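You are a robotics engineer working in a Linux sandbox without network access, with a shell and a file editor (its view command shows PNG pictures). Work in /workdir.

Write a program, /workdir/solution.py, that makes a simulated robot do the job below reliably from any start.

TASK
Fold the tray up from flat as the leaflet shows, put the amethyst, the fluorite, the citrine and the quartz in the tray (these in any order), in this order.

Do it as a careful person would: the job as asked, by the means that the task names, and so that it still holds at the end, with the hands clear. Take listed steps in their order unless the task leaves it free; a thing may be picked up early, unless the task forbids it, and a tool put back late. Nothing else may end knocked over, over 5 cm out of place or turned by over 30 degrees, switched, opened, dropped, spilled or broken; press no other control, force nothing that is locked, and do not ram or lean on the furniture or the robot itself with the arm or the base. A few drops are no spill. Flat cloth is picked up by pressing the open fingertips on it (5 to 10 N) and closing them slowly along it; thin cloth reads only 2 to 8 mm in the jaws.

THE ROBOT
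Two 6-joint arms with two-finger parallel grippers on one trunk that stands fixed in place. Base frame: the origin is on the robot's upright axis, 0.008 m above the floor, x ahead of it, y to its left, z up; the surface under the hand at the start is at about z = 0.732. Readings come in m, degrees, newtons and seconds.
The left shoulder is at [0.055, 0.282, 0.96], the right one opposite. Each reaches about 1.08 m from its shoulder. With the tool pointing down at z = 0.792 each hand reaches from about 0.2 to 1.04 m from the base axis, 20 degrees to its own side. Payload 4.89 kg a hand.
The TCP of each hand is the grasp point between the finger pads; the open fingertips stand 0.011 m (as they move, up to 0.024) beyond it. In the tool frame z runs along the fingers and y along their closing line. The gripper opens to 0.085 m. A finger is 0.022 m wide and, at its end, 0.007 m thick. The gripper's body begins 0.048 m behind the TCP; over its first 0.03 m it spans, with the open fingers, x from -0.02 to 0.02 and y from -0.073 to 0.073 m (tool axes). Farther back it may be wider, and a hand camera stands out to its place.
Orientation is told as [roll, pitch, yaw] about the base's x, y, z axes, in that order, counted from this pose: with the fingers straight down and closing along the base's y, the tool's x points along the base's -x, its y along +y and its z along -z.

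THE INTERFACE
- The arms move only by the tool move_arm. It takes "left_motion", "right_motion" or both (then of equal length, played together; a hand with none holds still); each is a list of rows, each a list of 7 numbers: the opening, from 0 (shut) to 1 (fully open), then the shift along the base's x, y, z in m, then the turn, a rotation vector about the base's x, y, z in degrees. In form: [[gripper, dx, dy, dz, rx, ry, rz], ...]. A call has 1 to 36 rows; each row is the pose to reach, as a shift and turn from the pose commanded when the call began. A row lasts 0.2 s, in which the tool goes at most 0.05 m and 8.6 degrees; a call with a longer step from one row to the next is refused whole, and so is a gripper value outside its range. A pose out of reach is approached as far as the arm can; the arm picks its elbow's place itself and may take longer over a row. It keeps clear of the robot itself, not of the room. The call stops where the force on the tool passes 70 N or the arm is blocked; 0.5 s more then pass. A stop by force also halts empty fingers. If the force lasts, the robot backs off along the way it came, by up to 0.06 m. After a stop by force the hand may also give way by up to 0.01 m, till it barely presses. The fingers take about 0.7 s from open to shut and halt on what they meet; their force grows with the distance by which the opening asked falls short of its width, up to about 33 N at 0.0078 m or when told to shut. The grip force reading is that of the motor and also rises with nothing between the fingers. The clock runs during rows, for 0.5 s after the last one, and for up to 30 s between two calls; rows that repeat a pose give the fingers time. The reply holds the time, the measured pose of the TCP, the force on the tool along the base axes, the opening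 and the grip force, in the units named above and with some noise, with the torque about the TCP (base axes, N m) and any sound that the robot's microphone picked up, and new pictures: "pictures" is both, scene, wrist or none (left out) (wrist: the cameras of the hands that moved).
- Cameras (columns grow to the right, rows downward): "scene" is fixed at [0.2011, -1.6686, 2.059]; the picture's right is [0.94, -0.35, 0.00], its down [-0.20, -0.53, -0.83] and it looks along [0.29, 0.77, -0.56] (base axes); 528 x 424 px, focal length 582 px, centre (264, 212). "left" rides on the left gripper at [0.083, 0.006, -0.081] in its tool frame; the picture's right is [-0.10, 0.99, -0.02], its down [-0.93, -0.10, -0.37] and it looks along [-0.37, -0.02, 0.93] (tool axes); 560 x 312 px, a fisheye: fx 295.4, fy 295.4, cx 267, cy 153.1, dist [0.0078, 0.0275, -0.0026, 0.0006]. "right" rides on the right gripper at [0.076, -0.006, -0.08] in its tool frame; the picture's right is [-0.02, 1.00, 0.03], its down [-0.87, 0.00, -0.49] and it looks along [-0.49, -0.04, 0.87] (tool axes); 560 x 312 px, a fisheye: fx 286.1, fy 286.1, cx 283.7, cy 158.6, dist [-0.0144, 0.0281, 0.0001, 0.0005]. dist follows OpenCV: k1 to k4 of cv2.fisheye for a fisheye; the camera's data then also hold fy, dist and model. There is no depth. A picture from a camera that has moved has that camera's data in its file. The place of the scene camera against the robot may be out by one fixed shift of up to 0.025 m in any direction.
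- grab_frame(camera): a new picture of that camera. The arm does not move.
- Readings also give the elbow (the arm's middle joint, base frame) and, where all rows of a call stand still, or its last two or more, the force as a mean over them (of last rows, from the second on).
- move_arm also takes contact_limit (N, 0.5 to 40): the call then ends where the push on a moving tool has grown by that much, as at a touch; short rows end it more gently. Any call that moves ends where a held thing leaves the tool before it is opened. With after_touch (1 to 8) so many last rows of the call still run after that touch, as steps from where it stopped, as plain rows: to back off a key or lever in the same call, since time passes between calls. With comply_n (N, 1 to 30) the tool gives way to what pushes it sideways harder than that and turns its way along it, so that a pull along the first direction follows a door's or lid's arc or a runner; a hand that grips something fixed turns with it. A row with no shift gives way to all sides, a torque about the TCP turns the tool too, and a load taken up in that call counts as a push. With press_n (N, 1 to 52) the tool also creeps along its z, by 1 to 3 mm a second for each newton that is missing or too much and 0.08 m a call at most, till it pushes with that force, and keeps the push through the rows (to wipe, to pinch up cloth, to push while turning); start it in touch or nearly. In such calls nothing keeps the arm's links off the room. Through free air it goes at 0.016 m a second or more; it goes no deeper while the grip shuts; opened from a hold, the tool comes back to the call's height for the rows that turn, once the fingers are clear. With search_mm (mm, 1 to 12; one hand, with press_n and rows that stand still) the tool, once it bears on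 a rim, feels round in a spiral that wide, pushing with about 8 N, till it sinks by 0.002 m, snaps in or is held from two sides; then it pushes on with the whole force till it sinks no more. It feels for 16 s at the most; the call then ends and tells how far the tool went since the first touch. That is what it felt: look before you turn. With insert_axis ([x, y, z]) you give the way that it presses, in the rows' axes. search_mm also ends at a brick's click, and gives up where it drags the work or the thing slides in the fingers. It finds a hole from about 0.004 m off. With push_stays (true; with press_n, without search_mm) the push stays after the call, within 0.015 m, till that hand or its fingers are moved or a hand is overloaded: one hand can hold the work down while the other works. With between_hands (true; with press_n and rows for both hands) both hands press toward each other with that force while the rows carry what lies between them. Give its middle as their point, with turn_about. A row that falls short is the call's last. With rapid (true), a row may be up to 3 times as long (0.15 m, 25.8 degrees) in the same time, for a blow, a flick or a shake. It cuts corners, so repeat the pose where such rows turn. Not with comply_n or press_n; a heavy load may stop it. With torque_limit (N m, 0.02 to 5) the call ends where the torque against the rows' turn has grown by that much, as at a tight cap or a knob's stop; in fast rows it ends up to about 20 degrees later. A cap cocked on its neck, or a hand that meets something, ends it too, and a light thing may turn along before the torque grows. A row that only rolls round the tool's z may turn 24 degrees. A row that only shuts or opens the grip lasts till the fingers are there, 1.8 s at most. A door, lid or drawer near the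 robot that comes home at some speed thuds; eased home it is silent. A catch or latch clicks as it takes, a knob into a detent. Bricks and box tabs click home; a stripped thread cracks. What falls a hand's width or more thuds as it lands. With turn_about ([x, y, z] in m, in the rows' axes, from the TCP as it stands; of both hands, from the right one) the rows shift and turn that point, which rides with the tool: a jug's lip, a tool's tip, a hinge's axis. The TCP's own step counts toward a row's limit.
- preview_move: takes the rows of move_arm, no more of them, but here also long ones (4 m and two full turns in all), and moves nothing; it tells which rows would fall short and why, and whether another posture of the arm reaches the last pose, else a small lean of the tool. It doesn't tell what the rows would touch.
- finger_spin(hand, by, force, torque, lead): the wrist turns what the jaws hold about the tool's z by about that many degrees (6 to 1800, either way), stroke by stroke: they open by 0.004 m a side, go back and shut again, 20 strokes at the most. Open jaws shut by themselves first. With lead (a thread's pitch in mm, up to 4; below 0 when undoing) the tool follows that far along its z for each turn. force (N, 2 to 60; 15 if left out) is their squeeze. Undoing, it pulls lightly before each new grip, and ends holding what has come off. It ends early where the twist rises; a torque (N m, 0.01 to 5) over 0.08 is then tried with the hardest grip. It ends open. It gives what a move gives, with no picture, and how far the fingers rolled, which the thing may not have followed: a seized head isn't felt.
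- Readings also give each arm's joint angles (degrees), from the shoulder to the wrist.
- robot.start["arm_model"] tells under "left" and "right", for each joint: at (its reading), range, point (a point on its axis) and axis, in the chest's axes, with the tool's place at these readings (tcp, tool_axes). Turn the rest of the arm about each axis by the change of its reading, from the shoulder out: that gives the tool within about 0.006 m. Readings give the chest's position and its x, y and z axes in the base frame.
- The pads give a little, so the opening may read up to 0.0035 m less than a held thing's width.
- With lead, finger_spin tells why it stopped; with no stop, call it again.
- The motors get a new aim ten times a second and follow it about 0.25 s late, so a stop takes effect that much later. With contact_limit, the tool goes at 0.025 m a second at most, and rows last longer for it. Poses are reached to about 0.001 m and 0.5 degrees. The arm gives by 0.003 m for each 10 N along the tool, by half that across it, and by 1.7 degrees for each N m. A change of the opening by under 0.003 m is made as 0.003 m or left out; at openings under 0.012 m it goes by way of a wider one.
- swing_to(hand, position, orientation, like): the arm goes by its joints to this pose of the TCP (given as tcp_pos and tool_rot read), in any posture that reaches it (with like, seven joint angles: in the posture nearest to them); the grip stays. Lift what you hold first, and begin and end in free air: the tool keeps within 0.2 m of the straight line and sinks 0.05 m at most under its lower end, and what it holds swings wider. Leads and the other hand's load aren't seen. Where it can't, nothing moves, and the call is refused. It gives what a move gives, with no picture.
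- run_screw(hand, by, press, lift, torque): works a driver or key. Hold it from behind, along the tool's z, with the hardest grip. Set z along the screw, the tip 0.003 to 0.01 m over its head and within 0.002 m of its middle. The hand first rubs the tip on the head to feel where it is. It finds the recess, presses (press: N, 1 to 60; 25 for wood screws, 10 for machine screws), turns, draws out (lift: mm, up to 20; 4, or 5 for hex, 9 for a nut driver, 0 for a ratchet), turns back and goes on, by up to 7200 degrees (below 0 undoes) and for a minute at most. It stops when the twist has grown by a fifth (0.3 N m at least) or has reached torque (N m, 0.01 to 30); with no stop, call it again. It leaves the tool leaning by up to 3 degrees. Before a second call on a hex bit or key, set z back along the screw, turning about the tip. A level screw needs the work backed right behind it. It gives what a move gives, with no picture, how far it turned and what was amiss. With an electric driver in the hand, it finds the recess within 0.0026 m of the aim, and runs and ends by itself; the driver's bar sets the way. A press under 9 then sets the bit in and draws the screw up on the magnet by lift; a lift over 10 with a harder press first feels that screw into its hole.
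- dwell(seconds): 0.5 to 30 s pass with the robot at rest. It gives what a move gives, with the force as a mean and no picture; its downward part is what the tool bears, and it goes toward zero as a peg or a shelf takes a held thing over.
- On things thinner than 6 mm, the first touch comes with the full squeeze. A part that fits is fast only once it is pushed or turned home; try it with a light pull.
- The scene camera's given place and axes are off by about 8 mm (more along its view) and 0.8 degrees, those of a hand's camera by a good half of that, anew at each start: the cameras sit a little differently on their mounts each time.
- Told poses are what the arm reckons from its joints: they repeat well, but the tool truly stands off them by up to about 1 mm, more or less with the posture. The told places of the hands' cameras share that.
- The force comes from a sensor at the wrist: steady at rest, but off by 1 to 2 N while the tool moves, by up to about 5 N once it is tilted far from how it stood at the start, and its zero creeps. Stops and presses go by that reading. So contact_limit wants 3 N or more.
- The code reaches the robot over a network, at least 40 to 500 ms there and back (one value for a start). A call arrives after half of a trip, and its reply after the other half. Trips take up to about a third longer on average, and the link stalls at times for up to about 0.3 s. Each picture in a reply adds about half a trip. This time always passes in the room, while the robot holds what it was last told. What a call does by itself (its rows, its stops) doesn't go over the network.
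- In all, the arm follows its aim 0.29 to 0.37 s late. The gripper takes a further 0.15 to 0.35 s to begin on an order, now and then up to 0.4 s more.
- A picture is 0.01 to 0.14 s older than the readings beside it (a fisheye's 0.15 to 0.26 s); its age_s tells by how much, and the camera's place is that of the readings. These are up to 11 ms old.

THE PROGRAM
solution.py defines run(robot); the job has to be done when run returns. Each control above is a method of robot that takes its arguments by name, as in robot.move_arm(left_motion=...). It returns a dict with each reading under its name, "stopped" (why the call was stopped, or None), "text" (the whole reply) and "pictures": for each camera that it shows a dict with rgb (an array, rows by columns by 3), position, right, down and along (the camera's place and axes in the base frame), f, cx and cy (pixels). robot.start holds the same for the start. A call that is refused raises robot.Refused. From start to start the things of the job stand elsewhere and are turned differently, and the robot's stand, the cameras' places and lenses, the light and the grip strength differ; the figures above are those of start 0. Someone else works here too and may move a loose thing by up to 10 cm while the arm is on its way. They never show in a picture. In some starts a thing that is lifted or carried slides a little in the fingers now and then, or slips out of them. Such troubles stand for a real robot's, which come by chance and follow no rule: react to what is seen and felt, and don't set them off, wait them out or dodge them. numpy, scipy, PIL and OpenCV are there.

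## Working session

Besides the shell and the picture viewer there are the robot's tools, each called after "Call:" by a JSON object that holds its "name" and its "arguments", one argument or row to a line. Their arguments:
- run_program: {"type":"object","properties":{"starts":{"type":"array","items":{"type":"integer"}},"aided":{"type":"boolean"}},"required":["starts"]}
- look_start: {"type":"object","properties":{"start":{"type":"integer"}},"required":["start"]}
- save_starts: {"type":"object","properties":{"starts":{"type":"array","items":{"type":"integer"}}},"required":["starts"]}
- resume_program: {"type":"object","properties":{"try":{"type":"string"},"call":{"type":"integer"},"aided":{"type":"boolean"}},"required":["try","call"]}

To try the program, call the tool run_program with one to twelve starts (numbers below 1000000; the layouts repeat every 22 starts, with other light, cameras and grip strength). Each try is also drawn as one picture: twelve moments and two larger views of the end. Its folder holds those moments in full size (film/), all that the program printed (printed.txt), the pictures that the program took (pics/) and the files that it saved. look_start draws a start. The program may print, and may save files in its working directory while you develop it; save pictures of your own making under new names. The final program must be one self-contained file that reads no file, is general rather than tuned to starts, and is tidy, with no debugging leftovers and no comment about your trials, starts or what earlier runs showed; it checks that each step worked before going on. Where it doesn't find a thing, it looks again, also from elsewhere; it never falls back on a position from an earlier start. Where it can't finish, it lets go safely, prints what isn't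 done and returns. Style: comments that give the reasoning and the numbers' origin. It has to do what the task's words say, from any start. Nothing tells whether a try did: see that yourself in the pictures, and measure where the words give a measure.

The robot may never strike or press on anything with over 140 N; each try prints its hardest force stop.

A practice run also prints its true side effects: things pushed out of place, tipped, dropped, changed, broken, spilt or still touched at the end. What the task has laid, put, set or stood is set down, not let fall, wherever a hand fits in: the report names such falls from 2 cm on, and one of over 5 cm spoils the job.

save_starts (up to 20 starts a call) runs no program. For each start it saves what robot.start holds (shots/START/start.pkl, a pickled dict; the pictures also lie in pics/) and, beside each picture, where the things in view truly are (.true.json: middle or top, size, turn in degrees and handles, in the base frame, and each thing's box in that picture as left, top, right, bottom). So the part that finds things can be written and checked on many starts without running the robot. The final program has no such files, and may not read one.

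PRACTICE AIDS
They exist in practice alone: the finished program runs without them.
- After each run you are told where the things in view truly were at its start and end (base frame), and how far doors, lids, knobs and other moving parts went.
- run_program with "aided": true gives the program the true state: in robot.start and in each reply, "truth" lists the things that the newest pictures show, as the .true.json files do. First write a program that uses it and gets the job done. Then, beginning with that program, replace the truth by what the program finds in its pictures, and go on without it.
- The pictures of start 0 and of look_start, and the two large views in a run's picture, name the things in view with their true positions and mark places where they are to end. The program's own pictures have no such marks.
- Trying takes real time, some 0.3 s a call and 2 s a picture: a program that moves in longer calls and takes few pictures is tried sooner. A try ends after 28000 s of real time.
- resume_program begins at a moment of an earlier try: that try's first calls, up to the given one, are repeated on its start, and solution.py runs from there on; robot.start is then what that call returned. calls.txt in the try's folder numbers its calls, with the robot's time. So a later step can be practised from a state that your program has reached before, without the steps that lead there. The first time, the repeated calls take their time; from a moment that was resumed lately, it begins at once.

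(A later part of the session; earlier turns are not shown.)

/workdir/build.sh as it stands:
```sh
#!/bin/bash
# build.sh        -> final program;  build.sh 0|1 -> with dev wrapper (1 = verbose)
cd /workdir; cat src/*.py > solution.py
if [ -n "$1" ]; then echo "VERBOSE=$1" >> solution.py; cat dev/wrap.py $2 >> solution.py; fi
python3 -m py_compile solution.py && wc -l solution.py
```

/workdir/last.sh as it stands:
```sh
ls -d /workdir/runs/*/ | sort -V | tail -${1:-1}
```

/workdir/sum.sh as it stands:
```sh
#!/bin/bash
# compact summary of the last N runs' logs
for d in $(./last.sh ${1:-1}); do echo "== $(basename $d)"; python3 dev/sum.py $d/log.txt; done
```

Call:
{"name": "run_program", "arguments": {
  "starts": [125],
  "aided": true
}}

```text
start 125: the program ran to its end; ended at 867 s after 344 calls; force stops 0; side effects: none; picture: runs/047_start125/film.png
truly, at the start (base frame, m): tray middle [0.681, -0.071, 0.75], turned -106.0 degrees; amethyst middle [0.829, 0.245, 0.772], turned -131.0 degrees; tray inside top [0.685, -0.072, 0.752], turned -106.0 degrees; fluorite middle [0.783, 0.346, 0.772], turned -93.0 degrees; citrine middle [0.785, -0.321, 0.77], turned 104.0 degrees; quartz middle [0.995, -0.296, 0.769], turned 109.0 degrees; tray left front ear middle [0.629, 0.08, 0.75], turned to 0.0 degrees (shut 90.0, open 0.0); tray left inner wall middle [0.731, 0.104, 0.75], turned to 0.0 degrees (shut 90.0, open 0.0); tray left wall top middle [0.724, 0.078, 0.75], turned to 0.0 degrees (shut 90.0, open 0.0); tray left outer wall middle [0.716, 0.052, 0.75], turned to 0.0 degrees (shut 90.0, open 0.0); tray right inner wall middle [0.632, -0.245, 0.75], turned to 0.0 degrees (shut 90.0, open 0.0); tray right wall top middle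 [0.639, -0.22, 0.75], turned to 0.0 degrees (shut 90.0, open 0.0); tray right back ear middle [0.734, -0.221, 0.75], turned to 0.0 degrees (shut 90.0, open 0.0); tray front wall middle [0.592, -0.045, 0.75], turned to 0.0 degrees (shut 90.0, open 0.0); tray right outer wall middle [0.646, -0.193, 0.75], turned to 0.0 degrees (shut 90.0, open 0.0); tray right front ear middle [0.557, -0.171, 0.75], turned to 0.0 degrees (shut 90.0, open 0.0)
truly, at the end (base frame, m): tray middle [0.696, -0.028, 0.75], turned 84.0 degrees; amethyst middle [0.732, 0.004, 0.775], turned 175.0 degrees; tray inside top [0.692, -0.028, 0.752], turned 84.0 degrees; fluorite middle [0.669, 0.011, 0.775], turned 174.0 degrees; citrine middle [0.725, -0.069, 0.773], turned 175.0 degrees; quartz middle [0.66, -0.062, 0.772], turned -6.0 degrees; mounted finch middle [0.827, 0.552, 0.826], turned 133.0 degrees
truly, parts that move: tray left front ear turns from 90 (shut) to 0 (open) degrees: 0 at the start, -21.3 to 165.2 on the way, 89.6 at the end; tray left inner wall turns from 90 (shut) to 0 (open) degrees: 0 at the start, 0 to 109.3 on the way, 90.5 at the end; tray left wall top turns from 90 (shut) to 0 (open) degrees: 0 at the start, 0 to 98.9 on the way, 88.6 at the end; tray left outer wall turns from 90 (shut) to 0 (open) degrees: 0 at the start, 0 to 90.5 on the way, 89.4 at the end; tray right inner wall turns from 90 (shut) to 0 (open) degrees: 0 at the start, 0 to 108.9 on the way, 90.4 at the end; tray right wall top turns from 90 (shut) to 0 (open) degrees: 0 at the start, 0 to 99.5 on the way, 88.8 at the end; tray right back ear turns from 90 (shut) to 0 (open) degrees: 0 at the start, -22.9 to 168.3 on the way, 89.6 at the end; tray front wall turns from 90 (shut) to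 0 (open) degrees: 0 at the start, 0 to 143.6 on the way, 89.4 at the end
```

```bash
cd /workdir && ./sum.sh 1 | cut -c1-300; ./build.sh && grep -nE "open\(|pickle|truth|VERBOSE" solution.py; md5sum solution.py
```

```text
== 047_start125
S map4 to map4 site(0.612,-0.02) sl sl sl W sh W E E E E Q F F T#162 ** P T#198 ** P in0 sh amet t c in1 fluo t c in2 citr t c in3 quar TAKEFAIL#294 in3 map1 quar t c in3 quar t c in4 | err 1.4 share 0.73
1595 solution.py
39095f89fc272c40ade6068cdcf23a8b  solution.py
```

Call:
{"name": "run_program", "arguments": {
  "starts": [1001,2002,3005,4007,5012,6020]
}}

```text
start 1001: the program ran to its end; ended at 908 s after 349 calls; force stops 0; side effects: none; picture: runs/048_start1001/film.png
truly, at the start (base frame, m): tray middle [0.88, -0.215, 0.736], turned -82.0 degrees; amethyst middle [0.755, 0.368, 0.757], turned -166.0 degrees; tray inside top [0.884, -0.214, 0.738], turned -82.0 degrees; fluorite middle [0.706, 0.248, 0.756], turned -134.0 degrees; citrine middle [0.646, -0.324, 0.756], turned -130.0 degrees; quartz middle [0.79, -0.459, 0.756], turned 3.0 degrees; tray right front ear middle [0.808, -0.357, 0.736], turned to 0.0 degrees (shut 90.0, open 0.0); tray front wall middle [0.788, -0.228, 0.736], turned to 0.0 degrees (shut 90.0, open 0.0); tray right outer wall middle [0.899, -0.341, 0.736], turned to 0.0 degrees (shut 90.0, open 0.0); tray right wall top middle [0.902, -0.368, 0.736], turned to 0.0 degrees (shut 90.0, open 0.0); tray right inner wall middle [0.906, -0.394, 0.736], turned to 0.0 degrees (shut 90.0, open 0.0); tray left front ear middle [0.771, -0.099, 0.736], turned to 0.0 degrees (shut 90.0, open 0.0); tray left outer wall middle [0.862, -0.088, 0.736], turned to 0.0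 degrees (shut 90.0, open 0.0); tray right back ear middle [0.99, -0.33, 0.736], turned to 0.0 degrees (shut 90.0, open 0.0); tray back wall middle [0.972, -0.201, 0.736], turned to 0.0 degrees (shut 90.0, open 0.0); tray left wall top middle [0.858, -0.061, 0.736], turned to 0.0 degrees (shut 90.0, open 0.0)
truly, at the end (base frame, m): tray middle [0.715, -0.147, 0.736], turned 85.0 degrees; amethyst middle [0.687, -0.109, 0.76], turned 175.0 degrees; tray inside top [0.711, -0.147, 0.738], turned 85.0 degrees; fluorite middle [0.751, -0.114, 0.759], turned 176.0 degrees; citrine middle [0.683, -0.182, 0.759], turned 175.0 degrees; quartz middle [0.746, -0.188, 0.759], turned -5.0 degrees; tray left wall top middle [0.707, -0.247, 0.784], turned to 90.1 degrees (shut 90.0, open 0.0); tray left outer wall middle [0.707, -0.251, 0.761], turned to 89.4 degrees (shut 90.0, open 0.0); tray left inner wall middle [0.707, -0.244, 0.761], turned to 89.1 degrees (shut 90.0, open 0.0); book middle [0.934, 0.492, 0.841], turned -65.0 degrees
truly, parts that move: tray right front ear turns from 90 (shut) to 0 (open) degrees: 0 at the start, -25.8 to 166.2 on the way, 89.6 at the end; tray front wall turns from 90 (shut) to 0 (open) degrees: 0 at the start, 0 to 145.3 on the way, 89.4 at the end; tray right outer wall turns from 90 (shut) to 0 (open) degrees: 0 at the start, 0 to 90.5 on the way, 89.4 at the end; tray right wall top turns from 90 (shut) to 0 (open) degrees: 0 at the start, 0 to 99.3 on the way, 89.9 at the end; tray right inner wall turns from 90 (shut) to 0 (open) degrees: 0 at the start, 0 to 99 on the way, 89.2 at the end; tray left front ear turns from 90 (shut) to 0 (open) degrees: 0 at the start, -25.8 to 166.8 on the way, 89.6 at the end; tray left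 outer wall turns from 90 (shut) to 0 (open) degrees: 0 at the start, 0 to 90.5 on the way, 89.4 at the end; tray right back ear turns from 90 (shut) to 0 (open) degrees: 0 at the start, -24.9 to 166.4 on the way, 89.6 at the end

start 2002: the program ran to its end; ended at 1084 s after 418 calls; force stops 0; side effects: none; picture: runs/048_start2002/film.png
truly, at the start (base frame, m): tray middle [0.842, 0.043, 0.733], turned -106.0 degrees; amethyst middle [0.997, 0.379, 0.753], turned 118.0 degrees; tray inside top [0.846, 0.042, 0.735], turned -106.0 degrees; fluorite middle [0.695, 0.186, 0.754], turned 96.0 degrees; citrine middle [0.824, -0.307, 0.754], turned 114.0 degrees; quartz middle [0.724, -0.272, 0.752], turned 90.0 degrees; tray left front ear middle [0.79, 0.194, 0.733], turned to 0.0 degrees (shut 90.0, open 0.0); tray front wall middle [0.752, 0.069, 0.733], turned to 0.0 degrees (shut 90.0, open 0.0); tray left outer wall middle [0.877, 0.166, 0.733], turned to 0.0 degrees (shut 90.0, open 0.0); tray left wall top middle [0.885, 0.192, 0.733], turned to 0.0 degrees (shut 90.0, open 0.0); tray left inner wall middle [0.892, 0.218, 0.733], turned to 0.0 degrees (shut 90.0, open 0.0); tray right front ear middle [0.717, -0.057, 0.733], turned to 0.0 degrees (shut 90.0, open 0.0); tray right inner wall middle [0.791, -0.131, 0.733], turned to 0.0 degrees (shut 90.0, open 0.0); tray right wall top middle [0.799, -0.105, 0.733], turned to 0.0 degrees (shut 90.0, open 0.0); tray right outer wall middle [0.807, -0.079, 0.733], turned to 0.0 degrees (shut 90.0, open 0.0); tray left back ear middle [0.966, 0.143, 0.733], turned to 0.0 degrees (shut 90.0, open 0.0)
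truly, at the end (base frame, m): tray middle [0.707, 0.018, 0.733], turned 89.0 degrees; amethyst middle [0.675, 0.055, 0.756], turned 0.0 degrees; tray inside top [0.703, 0.018, 0.735], turned 89.0 degrees; fluorite middle [0.74, 0.054, 0.757], turned 180.0 degrees; citrine middle [0.676, -0.018, 0.757], turned 179.0 degrees; quartz middle [0.739, -0.02, 0.755], turned 1.0 degrees
truly, parts that move: tray left front ear turns from 90 (shut) to 0 (open) degrees: 0 at the start, -23.8 to 165.8 on the way, 89.6 at the end; tray front wall turns from 90 (shut) to 0 (open) degrees: 0 at the start, 0 to 144.5 on the way, 89.4 at the end; tray left outer wall turns from 90 (shut) to 0 (open) degrees: 0 at the start, 0 to 90.5 on the way, 89.4 at the end; tray left wall top turns from 90 (shut) to 0 (open) degrees: 0 at the start, 0 to 99.7 on the way, 90.8 at the end; tray left inner wall turns from 90 (shut) to 0 (open) degrees: 0 at the start, 0 to 102 on the way, 88.3 at the end; tray right front ear turns from 90 (shut) to 0 (open) degrees: 0 at the start, -23.8 to 166.8 on the way, 89.6 at the end; tray right inner wall turns from 90 (shut) to 0 (open) degrees: 0 at the start, 0 to 99 on the way, 88 at the end; tray right wall top turns from 90 (shut) to 0 (open) degrees: 0 at the start, 0 to 98.7 on the way, 91.2 at the end

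start 3005: the program ran to its end; ended at 876 s after 347 calls; force stops 0; side effects: none; picture: runs/048_start3005/film.png
truly, at the start (base frame, m): tray middle [0.698, -0.088, 0.747], turned 179.0 degrees; amethyst middle [0.672, 0.14, 0.768], turned 38.0 degrees; tray inside top [0.698, -0.092, 0.748], turned 179.0 degrees; fluorite middle [0.694, 0.306, 0.767], turned -26.0 degrees; citrine middle [0.705, -0.348, 0.766], turned 102.0 degrees; quartz middle [0.947, -0.407, 0.766], turned -71.0 degrees; tray front wall middle [0.701, 0.005, 0.747], turned to 0.0 degrees (shut 90.0, open 0.0); tray back wall middle [0.696, -0.181, 0.747], turned to 0.0 degrees (shut 90.0, open 0.0); tray right front ear middle [0.57, 0.007, 0.747], turned to 0.0 degrees (shut 90.0, open 0.0); tray left back ear middle [0.826, -0.183, 0.747], turned to 0.0 degrees (shut 90.0, open 0.0); tray right back ear middle [0.566, -0.177, 0.747], turned to 0.0 degrees (shut 90.0, open 0.0); tray left front ear middle [0.831, 0.001, 0.747], turned to 0.0 degrees (shut 90.0, open 0.0); tray right outer wall middle [0.571, -0.085, 0.747], turned to -0.0 degrees (shut 90.0, open 0.0); tray right wall top middle [0.543, -0.084, 0.747], turned to 0.0 degrees (shut 90.0, open 0.0); tray left outer wall middle [0.826, -0.091, 0.747], turned to 0.0 degrees (shut 90.0, open 0.0); tray right inner wall middle [0.517, -0.084, 0.747], turned to 0.0 degrees (shut 90.0, open 0.0)
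truly, at the end (base frame, m): tray middle [0.681, -0.069, 0.747], turned -95.0 degrees; amethyst middle [0.716, -0.035, 0.771], turned -6.0 degrees; tray inside top [0.685, -0.07, 0.748], turned -95.0 degrees; fluorite middle [0.652, -0.03, 0.77], turned -4.0 degrees; citrine middle [0.711, -0.11, 0.769], turned 175.0 degrees; quartz middle [0.646, -0.104, 0.769], turned -7.0 degrees; specimen jar middle [0.782, 0.5, 0.817], turned -79.0 degrees; tray right wall top middle [0.672, -0.169, 0.795], turned to 87.8 degrees (shut 90.0, open 0.0); tray right outer wall middle [0.672, -0.172, 0.771], turned to 89.4 degrees (shut 90.0, open 0.0); tray right inner wall middle [0.672, -0.165, 0.772], turned to 91.3 degrees (shut 90.0, open 0.0)
truly, parts that move: tray front wall turns from 90 (shut) to 0 (open) degrees: 0 at the start, 0 to 145.9 on the way, 90 at the end; tray back wall turns from 90 (shut) to 0 (open) degrees: 0 at the start, 0 to 144.8 on the way, 89.4 at the end; tray right front ear turns from 90 (shut) to 0 (open) degrees: 0 at the start, -27.7 to 165.4 on the way, 89.6 at the end; tray left back ear turns from 90 (shut) to 0 (open) degrees: 0 at the start, -24.6 to 167.7 on the way, 89.6 at the end; tray right back ear turns from 90 (shut) to 0 (open) degrees: 0 at the start, -24.6 to 166.7 on the way, 89.6 at the end; tray left front ear turns from 90 (shut) to 0 (open) degrees: 0 at the start, -27.7 to 166.6 on the way, 89.6 at the end; tray right outer wall turns from 90 (shut) to 0 (open) degrees: -0 at the start, -0.1 to 90.5 on the way, 89.4 at the end; tray right wall top turns from 90 (shut) to 0 (open) degrees: 0 at the start, 0 to 98.6 on the way, 87.8 at the end

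start 4007: the program ran to its end; ended at 797 s after 298 calls; force stops 0; side effects: none; picture: runs/048_start4007/film.png
truly, at the start (base frame, m): tray middle [0.781, 0.079, 0.747], turned -96.0 degrees; amethyst middle [0.774, 0.43, 0.768], turned 24.0 degrees; tray inside top [0.785, 0.079, 0.748], turned -96.0 degrees; fluorite middle [0.867, 0.351, 0.767], turned -156.0 degrees; citrine middle [0.859, -0.192, 0.768], turned 62.0 degrees; quartz middle [0.699, -0.346, 0.766], turned -129.0 degrees; tray left front ear middle [0.703, 0.218, 0.747], turned to 0.0 degrees (shut 90.0, open 0.0); tray front wall middle [0.689, 0.089, 0.747], turned to 0.0 degrees (shut 90.0, open 0.0); tray left wall top middle [0.797, 0.233, 0.747], turned to 0.0 degrees (shut 90.0, open 0.0); tray left outer wall middle [0.794, 0.206, 0.747], turned to 0.0 degrees (shut 90.0, open 0.0); tray left inner wall middle [0.8, 0.26, 0.747], turned to 0.0 degrees (shut 90.0, open 0.0); tray right front ear middle [0.676, -0.041, 0.747], turned to 0.0 degrees (shut 90.0, open 0.0); tray left back ear middle [0.886, 0.199, 0.747], turned to 0.0 degrees (shut 90.0, open 0.0); tray right inner wall middle [0.762, -0.102, 0.747], turned to 0.0 degrees (shut 90.0, open 0.0); tray back wall middle [0.874, 0.069, 0.747], turned to 0.0 degrees (shut 90.0, open 0.0); tray right wall top middle [0.765, -0.075, 0.747], turned to 0.0 degrees (shut 90.0, open 0.0)
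truly, at the end (base frame, m): tray middle [0.722, 0.039, 0.747], turned 89.0 degrees; amethyst middle [0.69, 0.077, 0.771], turned -1.0 degrees; tray inside top [0.718, 0.039, 0.748], turned 89.0 degrees; fluorite middle [0.755, 0.076, 0.77], turned 180.0 degrees; citrine middle [0.754, 0.003, 0.771], turned 0.0 degrees; quartz middle [0.689, 0.003, 0.769], turned 179.0 degrees; mounted finch middle [0.769, 0.64, 0.822], turned 106.0 degrees
truly, parts that move: tray left front ear turns from 90 (shut) to 0 (open) degrees: 0 at the start, -25.8 to 166.2 on the way, 89.6 at the end; tray front wall turns from 90 (shut) to 0 (open) degrees: 0 at the start, 0 to 145.2 on the way, 89.4 at the end; tray left wall top turns from 90 (shut) to 0 (open) degrees: 0 at the start, 0 to 99.1 on the way, 87.3 at the end; tray left outer wall turns from 90 (shut) to 0 (open) degrees: 0 at the start, 0 to 90.5 on the way, 89.4 at the end; tray left inner wall turns from 90 (shut) to 0 (open) degrees: 0 at the start, 0 to 108.8 on the way, 91.9 at the end; tray right front ear turns from 90 (shut) to 0 (open) degrees: 0 at the start, -25.8 to 166.9 on the way, 89.6 at the end; tray left back ear turns from 90 (shut) to 0 (open) degrees: 0 at the start, -24.7 to 167.6 on the way, 89.6 at the end; tray right inner wall turns from 90 (shut) to 0 (open) degrees: 0 at the start, 0 to 109.1 on the way, 91.1 at the end

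start 5012: the program ran to its end; ended at 822 s after 331 calls; force stops 0; side effects: none; picture: runs/048_start5012/film.png
truly, at the start (base frame, m): tray middle [0.847, 0.024, 0.735], turned 62.0 degrees; amethyst middle [0.826, 0.331, 0.757], turned 31.0 degrees; tray inside top [0.843, 0.026, 0.736], turned 62.0 degrees; fluorite middle [0.877, 0.253, 0.754], turned 13.0 degrees; citrine middle [0.767, -0.376, 0.754], turned -156.0 degrees; quartz middle [0.895, -0.271, 0.753], turned 73.0 degrees; tray back wall middle [0.765, 0.068, 0.735], turned to 0.0 degrees (shut 90.0, open 0.0); tray right back ear middle [0.828, 0.182, 0.735], turned to 0.0 degrees (shut 90.0, open 0.0); tray left back ear middle [0.704, -0.047, 0.735], turned to 0.0 degrees (shut 90.0, open 0.0); tray right outer wall middle [0.907, 0.136, 0.735], turned to 0.0 degrees (shut 90.0, open 0.0); tray right wall top middle [0.92, 0.16, 0.735], turned to 0.0 degrees (shut 90.0, open 0.0); tray right inner wall middle [0.933, 0.184, 0.735], turned to 0.0 degrees (shut 90.0, open 0.0); tray left outer wall middle [0.786, -0.088, 0.735], turned to 0.0 degrees (shut 90.0, open 0.0)
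truly, at the end (base frame, m): tray middle [0.737, 0.027, 0.735], turned -85.0 degrees; amethyst middle [0.767, 0.067, 0.76], turned 4.0 degrees; tray inside top [0.741, 0.028, 0.736], turned -85.0 degrees; fluorite middle [0.703, 0.061, 0.757], turned 5.0 degrees; citrine middle [0.709, -0.011, 0.757], turned -175.0 degrees; quartz middle [0.773, -0.007, 0.756], turned 5.0 degrees; hide paste tub middle [0.874, -0.515, 0.783], turned 161.0 degrees
truly, parts that move: tray back wall turns from 90 (shut) to 0 (open) degrees: 0 at the start, 0 to 144.8 on the way, 89.4 at the end; tray right back ear turns from 90 (shut) to 0 (open) degrees: 0 at the start, -24.6 to 166.7 on the way, 89.6 at the end; tray left back ear turns from 90 (shut) to 0 (open) degrees: 0 at the start, -24.6 to 168.1 on the way, 89.6 at the end; tray right outer wall turns from 90 (shut) to 0 (open) degrees: 0 at the start, 0 to 90.5 on the way, 89.4 at the end; tray right wall top turns from 90 (shut) to 0 (open) degrees: 0 at the start, 0 to 99 on the way, 87.5 at the end; tray right inner wall turns from 90 (shut) to 0 (open) degrees: 0 at the start, 0 to 108.9 on the way, 91.6 at the end; tray left outer wall turns from 90 (shut) to 0 (open) degrees: 0 at the start, 0 to 90.5 on the way, 89.4 at the end; tray left inner wall turns from 90 (shut) to 0 (open) degrees: 0 at the start, 0 to 109.4 on the way, 90.8 at the end

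start 6020: the program ran to its end; ended at 896 s after 336 calls; force stops 0; side effects: none; picture: runs/048_start6020/film.png
truly, at the start (base frame, m): tray middle [0.752, -0.058, 0.737], turned 33.0 degrees; amethyst middle [0.799, 0.242, 0.757], turned -163.0 degrees; tray inside top [0.75, -0.055, 0.738], turned 33.0 degrees; fluorite middle [0.715, 0.155, 0.756], turned 110.0 degrees; citrine middle [0.824, -0.319, 0.758], turned 13.0 degrees; quartz middle [0.724, -0.337, 0.755], turned -43.0 degrees; tray left front ear middle [0.691, -0.206, 0.737], turned to 0.0 degrees (shut 90.0, open 0.0); tray left inner wall middle [0.599, -0.156, 0.737], turned to 0.0 degrees (shut 90.0, open 0.0); tray left wall top middle [0.621, -0.142, 0.737], turned to 0.0 degrees (shut 90.0, open 0.0); tray left outer wall middle [0.644, -0.127, 0.737], turned to 0.0 degrees (shut 90.0, open 0.0); tray right back ear middle [0.812, 0.089, 0.737], turned to 0.0 degrees (shut 90.0, open 0.0); tray back wall middle [0.702, 0.02, 0.737], turned to 0.0 degrees (shut 90.0, open 0.0); tray front wall middle [0.802, -0.137, 0.737], turned to 0.0 degrees (shut 90.0, open 0.0); tray left back ear middle [0.593, -0.051, 0.737], turned to 0.0 degrees (shut 90.0, open 0.0); tray right outer wall middle [0.859, 0.01, 0.737], turned to 0.0 degrees (shut 90.0, open 0.0); tray right wall top middle [0.882, 0.025, 0.737], turned to 0.0 degrees (shut 90.0, open 0.0)
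truly, at the end (base frame, m): tray middle [0.7, -0.024, 0.737], turned -94.0 degrees; amethyst middle [0.736, 0.011, 0.76], turned 176.0 degrees; tray inside top [0.704, -0.024, 0.738], turned -94.0 degrees; fluorite middle [0.672, 0.016, 0.759], turned 176.0 degrees; citrine middle [0.731, -0.063, 0.761], turned -3.0 degrees; quartz middle [0.666, -0.059, 0.758], turned -4.0 degrees
truly, parts that move: tray left front ear turns from 90 (shut) to 0 (open) degrees: 0 at the start, -23.7 to 165.8 on the way, 89.6 at the end; tray left inner wall turns from 90 (shut) to 0 (open) degrees: 0 at the start, 0 to 105.2 on the way, 90.8 at the end; tray left wall top turns from 90 (shut) to 0 (open) degrees: 0 at the start, 0 to 99 on the way, 88.4 at the end; tray left outer wall turns from 90 (shut) to 0 (open) degrees: 0 at the start, 0 to 90.5 on the way, 89.4 at the end; tray right back ear turns from 90 (shut) to 0 (open) degrees: 0 at the start, -25.4 to 165.7 on the way, 89.6 at the end; tray back wall turns from 90 (shut) to 0 (open) degrees: 0 at the start, 0 to 145.1 on the way, 89.4 at the end; tray front wall turns from 90 (shut) to 0 (open) degrees: 0 at the start, 0 to 144.5 on the way, 90 at the end; tray left back ear turns from 90 (shut) to 0 (open) degrees: 0 at the start, -25.4 to 167.1 on the way, 89.6 at the end
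```

```bash
cd /workdir; ls runs/048_start2002; ls runs/048_start2002/pics | tail -2; sed -n '1,3p;200,203p' runs/048_start2002/calls.txt | cut -c1-200; for d in runs/048_*; do echo $d $(grep -ciE "thud|leant" $d/calls.txt) $(wc -c < $d/printed.txt); done; cat mont.py | head -20
```

```text
calls.txt
film
film.png
pics
printed.txt
solution.py
472_right.json
472_right.png
1 3.0 s move_arm
2 5.3 s move_arm
3 5.7 s grab_frame
200 551.2 s move_arm
201 552.8 s move_arm
202 554.8 s move_arm
203 557.3 s move_arm
runs/048_start1001 0 0
runs/048_start2002 0 0
runs/048_start3005 0 0
runs/048_start4007 0 0
runs/048_start5012 0 0
runs/048_start6020 0 0
import sys, cv2, numpy as np
def mont(files, out, cols=2, scale=1.0, labels=True):
    ims=[]
    for f in files:
        im=cv2.imread(f) if isinstance(f,str) else f
        if scale!=1: im=cv2.resize(im,None,fx=scale,fy=scale,interpolation=cv2.INTER_CUBIC if scale>1 else cv2.INTER_AREA)
        if labels and isinstance(f,str): cv2.putText(im,f[-34:],(3,12),0,0.4,(0,255,255),1)
        ims.append(im)
    h=max(i.shape[0] for i in ims); w=max(i.shape[1] for i in ims)
    rows=(len(ims)+cols-1)//cols
    M=np.zeros((rows*h,cols*w,3),np.uint8)
    for k,i in enumerate(ims):
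        M[(k//cols)*h:(k//cols)*h+i.shape[0],(k%cols)*w:(k%cols)*w+i.shape[1]]=i
    cv2.imwrite(out,M)
if __name__=='__main__':
    mont(sys.argv[4:],sys.argv[1],int(sys.argv[2]),float(sys.argv[3]))
```

```bash
cd /workdir && md5sum solution.py && wc -l solution.py && ls runs | tail -10
```

```text
39095f89fc272c40ade6068cdcf23a8b  solution.py
1595 solution.py
045_start130
045_start131
046_start129
047_start125
048_start1001
048_start2002
048_start3005
048_start4007
048_start5012
048_start6020
```

Call:
{"name": "run_program", "arguments": {
  "starts": [7003,8010,9019,10016]
}}

```text
start 7003: the program ran to its end; ended at 877 s after 351 calls; force stops 0; side effects: none; picture: runs/049_start7003/film.png
truly, at the start (base frame, m): tray middle [0.751, 0.037, 0.747], turned -129.0 degrees; amethyst middle [0.908, 0.243, 0.767], turned 69.0 degrees; tray inside top [0.754, 0.034, 0.748], turned -129.0 degrees; fluorite middle [0.905, 0.332, 0.768], turned 129.0 degrees; citrine middle [0.816, -0.336, 0.766], turned -18.0 degrees; quartz middle [0.685, -0.204, 0.767], turned 43.0 degrees; tray left front ear middle [0.762, 0.196, 0.747], turned to 0.0 degrees (shut 90.0, open 0.0); tray right inner wall middle [0.637, -0.105, 0.747], turned to 0.0 degrees (shut 90.0, open 0.0); tray right wall top middle [0.654, -0.084, 0.747], turned to 0.0 degrees (shut 90.0, open 0.0); tray left inner wall middle [0.866, 0.178, 0.747], turned to 0.0 degrees (shut 90.0, open 0.0); tray right outer wall middle [0.671, -0.062, 0.747], turned to 0.0 degrees (shut 90.0, open 0.0); tray left wall top middle [0.849, 0.157, 0.747], turned to 0.0 degrees (shut 90.0, open 0.0); tray front wall middle [0.679, 0.095, 0.747], turned to 0.0 degrees (shut 90.0, open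 0.0); tray right front ear middle [0.598, -0.007, 0.747], turned to 0.0 degrees (shut 90.0, open 0.0); tray left outer wall middle [0.832, 0.136, 0.747], turned to 0.0 degrees (shut 90.0, open 0.0); tray right back ear middle [0.74, -0.122, 0.747], turned to 0.0 degrees (shut 90.0, open 0.0)
truly, at the end (base frame, m): tray middle [0.674, 0.129, 0.747], turned 96.0 degrees; amethyst middle [0.703, 0.169, 0.77], turned 6.0 degrees; tray inside top [0.67, 0.129, 0.748], turned 96.0 degrees; fluorite middle [0.637, 0.162, 0.771], turned -174.0 degrees; citrine middle [0.647, 0.089, 0.769], turned 6.0 degrees; quartz middle [0.71, 0.097, 0.77], turned 6.0 degrees; mounted finch middle [0.756, -0.479, 0.822], turned -95.0 degrees; tray right wall top middle [0.663, 0.229, 0.795], turned to 89.7 degrees (shut 90.0, open 0.0); tray right outer wall middle [0.663, 0.232, 0.771], turned to 89.4 degrees (shut 90.0, open 0.0); tray right inner wall middle [0.663, 0.225, 0.771], turned to 89.5 degrees (shut 90.0, open 0.0)
truly, parts that move: tray left front ear turns from 90 (shut) to 0 (open) degrees: 0 at the start, -27.7 to 166 on the way, 89.6 at the end; tray right inner wall turns from 90 (shut) to 0 (open) degrees: 0 at the start, 0 to 107.6 on the way, 89.5 at the end; tray right wall top turns from 90 (shut) to 0 (open) degrees: 0 at the start, 0 to 99.1 on the way, 89.7 at the end; tray left inner wall turns from 90 (shut) to 0 (open) degrees: 0 at the start, 0 to 99.3 on the way, 89.5 at the end; tray right outer wall turns from 90 (shut) to 0 (open) degrees: 0 at the start, 0 to 90.6 on the way, 89.4 at the end; tray left wall top turns from 90 (shut) to 0 (open) degrees: 0 at the start, 0 to 99.7 on the way, 89.7 at the end; tray front wall turns from 90 (shut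) to 0 (open) degrees: 0 at the start, 0 to 145.9 on the way, 89.4 at the end; tray right front ear turns from 90 (shut) to 0 (open) degrees: 0 at the start, -27.7 to 169.4 on the way, 89.6 at the end

start 8010: the program ran to its end; ended at 850 s after 369 calls; force stops 0; side effects: none; picture: runs/049_start8010/film.png
truly, at the start (base frame, m): tray middle [0.852, -0.055, 0.743], turned 109.0 degrees; amethyst middle [0.925, 0.287, 0.762], turned 72.0 degrees; tray inside top [0.849, -0.057, 0.744], turned 109.0 degrees; fluorite middle [0.983, 0.077, 0.763], turned -40.0 degrees; citrine middle [0.739, -0.286, 0.765], turned -148.0 degrees; quartz middle [0.727, -0.395, 0.761], turned -17.0 degrees; specimen jar middle [0.825, -0.553, 0.809], turned 153.0 degrees; tray left back ear middle [0.809, -0.209, 0.743], turned to 0.0 degrees (shut 90.0, open 0.0); tray right back ear middle [0.723, 0.038, 0.743], turned to 0.0 degrees (shut 90.0, open 0.0); tray right inner wall middle [0.793, 0.116, 0.743], turned to 0.0 degrees (shut 90.0, open 0.0); tray left inner wall middle [0.912, -0.227, 0.743], turned to 0.0 degrees (shut 90.0, open 0.0); tray right wall top middle [0.801, 0.091, 0.743], turned to 0.0 degrees (shut 90.0, open 0.0); tray left wall top middle [0.903, -0.202, 0.743], turned to 0.0 degrees (shut 90.0, open 0.0); tray right outer wall middle [0.81, 0.065, 0.743], turned to 0.0 degrees (shut 90.0, open 0.0); tray left outer wall middle [0.894, -0.176, 0.743], turned to 0.0 degrees (shut 90.0, open 0.0); tray back wall middle [0.764, -0.086, 0.743], turned to 0.0 degrees (shut 90.0, open 0.0)
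truly, at the end (base frame, m): tray middle [0.791, -0.006, 0.743], turned -95.0 degrees; amethyst middle [0.827, 0.028, 0.765], turned -5.0 degrees; tray inside top [0.795, -0.007, 0.744], turned -95.0 degrees; fluorite middle [0.763, 0.034, 0.766], turned -6.0 degrees; citrine middle [0.821, -0.046, 0.768], turned 175.0 degrees; quartz middle [0.756, -0.04, 0.764], turned -6.0 degrees; specimen jar middle [0.825, -0.553, 0.809], turned 153.0 degrees
truly, parts that move: tray left back ear turns from 90 (shut) to 0 (open) degrees: 0 at the start, -22.1 to 167.3 on the way, 89.6 at the end; tray right back ear turns from 90 (shut) to 0 (open) degrees: 0 at the start, -22.1 to 167.1 on the way, 89.6 at the end; tray right inner wall turns from 90 (shut) to 0 (open) degrees: 0 at the start, 0 to 101 on the way, 90.3 at the end; tray left inner wall turns from 90 (shut) to 0 (open) degrees: 0 at the start, 0 to 99.8 on the way, 90.1 at the end; tray right wall top turns from 90 (shut) to 0 (open) degrees: 0 at the start, 0 to 99.3 on the way, 88.8 at the end; tray left wall top turns from 90 (shut) to 0 (open) degrees: 0 at the start, 0 to 99.4 on the way, 89.1 at the end; tray right outer wall turns from 90 (shut) to 0 (open) degrees: 0 at the start, 0 to 90.5 on the way, 89.4 at the end; tray left outer wall turns from 90 (shut) to 0 (open) degrees: 0 at the start, 0 to 90.6 on the way, 89.4 at the end

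start 9019: the program ran to its end; ended at 764 s after 329 calls; force stops 0; side effects: none; picture: runs/049_start9019/film.png
truly, at the start (base frame, m): tray middle [0.844, 0.007, 0.749], turned 73.0 degrees; amethyst middle [0.739, 0.381, 0.77], turned 48.0 degrees; tray inside top [0.841, 0.008, 0.75], turned 73.0 degrees; fluorite middle [0.895, 0.376, 0.77], turned -58.0 degrees; citrine middle [0.674, -0.128, 0.769], turned 12.0 degrees; quartz middle [0.897, -0.425, 0.768], turned 85.0 degrees; tray right back ear middle [0.795, 0.158, 0.749], turned to 0.0 degrees (shut 90.0, open 0.0); tray left back ear middle [0.718, -0.091, 0.749], turned to 0.0 degrees (shut 90.0, open 0.0); tray back wall middle [0.755, 0.034, 0.749], turned to 0.0 degrees (shut 90.0, open 0.0); tray left inner wall middle [0.791, -0.167, 0.749], turned to 0.0 degrees (shut 90.0, open 0.0); tray left wall top middle [0.799, -0.142, 0.749], turned to 0.0 degrees (shut 90.0, open 0.0)
truly, at the end (base frame, m): tray middle [0.734, -0.01, 0.749], turned -96.0 degrees; amethyst middle [0.771, 0.023, 0.773], turned -6.0 degrees; tray inside top [0.738, -0.011, 0.75], turned -96.0 degrees; fluorite middle [0.707, 0.03, 0.773], turned -6.0 degrees; citrine middle [0.761, -0.051, 0.772], turned -6.0 degrees; quartz middle [0.699, -0.044, 0.771], turned -6.0 degrees; specimen jar middle [0.843, -0.641, 0.818], turned -135.0 degrees
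truly, parts that move: tray right back ear turns from 90 (shut) to 0 (open) degrees: 0 at the start, -23.9 to 166.9 on the way, 89.6 at the end; tray left back ear turns from 90 (shut) to 0 (open) degrees: 0 at the start, -23.9 to 166.8 on the way, 89.6 at the end; tray back wall turns from 90 (shut) to 0 (open) degrees: 0 at the start, 0 to 144.6 on the way, 89.4 at the end; tray left inner wall turns from 90 (shut) to 0 (open) degrees: 0 at the start, 0 to 109.3 on the way, 88.6 at the end; tray left wall top turns from 90 (shut) to 0 (open) degrees: 0 at the start, 0 to 99.5 on the way, 90.6 at the end; tray left outer wall turns from 90 (shut) to 0 (open) degrees: 0 at the start, 0 to 90.5 on the way, 89.4 at the end; tray right outer wall turns from 90 (shut) to 0 (open) degrees: 0 at the start, 0 to 90.5 on the way, 89.4 at the end; tray right wall top turns from 90 (shut) to 0 (open) degrees: 0 at the start, 0 to 99.5 on the way, 90.1 at the end

start 10016: the program ran to its end; ended at 950 s after 383 calls; force stops 0; side effects: none; picture: runs/049_start10016/film.png
truly, at the start (base frame, m): tray middle [0.789, 0.076, 0.748], turned -60.0 degrees; amethyst middle [0.945, 0.324, 0.767], turned -27.0 degrees; tray inside top [0.792, 0.078, 0.75], turned -60.0 degrees; fluorite middle [0.679, 0.388, 0.768], turned 169.0 degrees; citrine middle [0.817, -0.268, 0.767], turned 57.0 degrees; quartz middle [0.665, -0.124, 0.767], turned -89.0 degrees; tray left inner wall middle [0.698, 0.234, 0.748], turned to 0.0 degrees (shut 90.0, open 0.0); tray left wall top middle [0.712, 0.21, 0.748], turned to 0.0 degrees (shut 90.0, open 0.0); tray left front ear middle [0.644, 0.143, 0.748], turned to 0.0 degrees (shut 90.0, open 0.0); tray left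 outer wall middle [0.725, 0.187, 0.748], turned to 0.0 degrees (shut 90.0, open 0.0); specimen jar middle [0.645, -0.389, 0.818], turned -121.0 degrees; tray left back ear middle [0.803, 0.235, 0.748], turned to 0.0 degrees (shut 90.0, open 0.0); tray front wall middle [0.708, 0.03, 0.748], turned to 0.0 degrees (shut 90.0, open 0.0); tray right front ear middle [0.774, -0.083, 0.748], turned to 0.0 degrees (shut 90.0, open 0.0); tray back wall middle [0.87, 0.123, 0.748], turned to 0.0 degrees (shut 90.0, open 0.0)
truly, at the end (base frame, m): tray middle [0.703, 0.192, 0.748], turned 84.0 degrees; amethyst middle [0.74, 0.226, 0.77], turned -6.0 degrees; tray inside top [0.699, 0.193, 0.75], turned 84.0 degrees; fluorite middle [0.675, 0.232, 0.771], turned 174.0 degrees; citrine middle [0.669, 0.158, 0.77], turned -5.0 degrees; quartz middle [0.733, 0.152, 0.77], turned 174.0 degrees; specimen jar middle [0.645, -0.389, 0.818], turned -121.0 degrees; tray right wall top middle [0.713, 0.292, 0.797], turned to 88.5 degrees (shut 90.0, open 0.0); tray right outer wall middle [0.713, 0.295, 0.773], turned to 89.4 degrees (shut 90.0, open 0.0); tray right inner wall middle [0.712, 0.288, 0.773], turned to 90.7 degrees (shut 90.0, open 0.0); tray back wall middle [0.634, 0.199, 0.773], turned to 90.3 degrees (shut 90.0, open 0.0)
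truly, parts that move: tray left inner wall turns from 90 (shut) to 0 (open) degrees: 0 at the start, 0 to 108.6 on the way, 90.1 at the end; tray left wall top turns from 90 (shut) to 0 (open) degrees: 0 at the start, 0 to 98.9 on the way, 89.1 at the end; tray left front ear turns from 90 (shut) to 0 (open) degrees: 0 at the start, -27.7 to 167.7 on the way, 89.6 at the end; tray left outer wall turns from 90 (shut) to 0 (open) degrees: 0 at the start, 0 to 90.5 on the way, 89.4 at the end; tray left back ear turns from 90 (shut) to 0 (open) degrees: 0 at the start, -27.9 to 165.3 on the way, 89.6 at the end; tray front wall turns from 90 (shut) to 0 (open) degrees: 0 at the start, 0 to 145.9 on the way, 89.4 at the end; tray right front ear turns from 90 (shut) to 0 (open) degrees: 0 at the start, -27.7 to 167.3 on the way, 89.6 at the end; tray back wall turns from 90 (shut) to 0 (open) degrees: 0 at the start, 0 to 146.4 on the way, 90.3 at the end
```

View /workdir/runs/049_start7003/film.png

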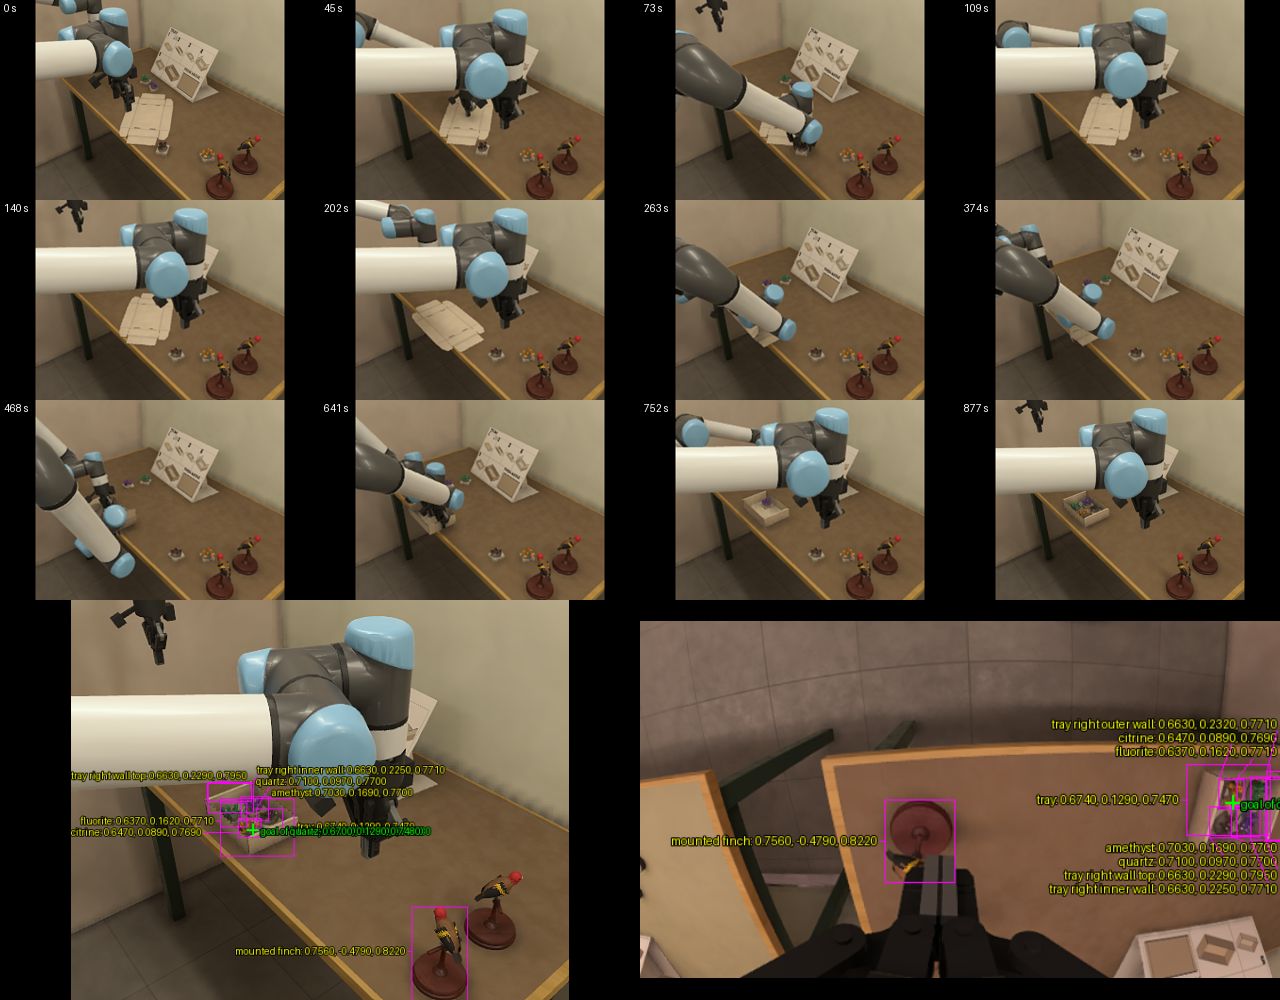

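```bash
cd /workdir; for d in runs/048_* runs/049_*; do echo $d $(wc -c < $d/printed.txt) $(ls $d/film | tail -3 | tr '\n' ' ') $(ls $d/pics/*.png | tail -1); done; for s in 1001 2002 3005 4007 5012 6020 7003 8010 9019 10016; do echo -n "$((s%22)) "; done
```

```text
runs/048_start1001 0 09_682s.png 10_798s.png 11_908s.png runs/048_start1001/pics/399_right.png
runs/048_start2002 0 09_817s.png 10_960s.png 11_1084s.png runs/048_start2002/pics/472_right.png
runs/048_start3005 0 09_657s.png 10_772s.png 11_876s.png runs/048_start3005/pics/397_right.png
runs/048_start4007 0 09_549s.png 10_754s.png 11_797s.png runs/048_start4007/pics/345_left.png
runs/048_start5012 0 09_577s.png 10_749s.png 11_822s.png runs/048_start5012/pics/380_left.png
runs/048_start6020 0 09_635s.png 10_830s.png 11_896s.png runs/048_start6020/pics/385_right.png
runs/049_start10016 0 09_693s.png 10_811s.png 11_950s.png runs/049_start10016/pics/433_left.png
runs/049_start7003 0 09_641s.png 10_752s.png 11_877s.png runs/049_start7003/pics/401_left.png
runs/049_start8010 0 09_639s.png 10_751s.png 11_850s.png runs/049_start8010/pics/419_right.png
runs/049_start9019 0 09_489s.png 10_675s.png 11_764s.png runs/049_start9019/pics/376_right.png
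11 0 13 3 18 14 7 2 21 6 
```

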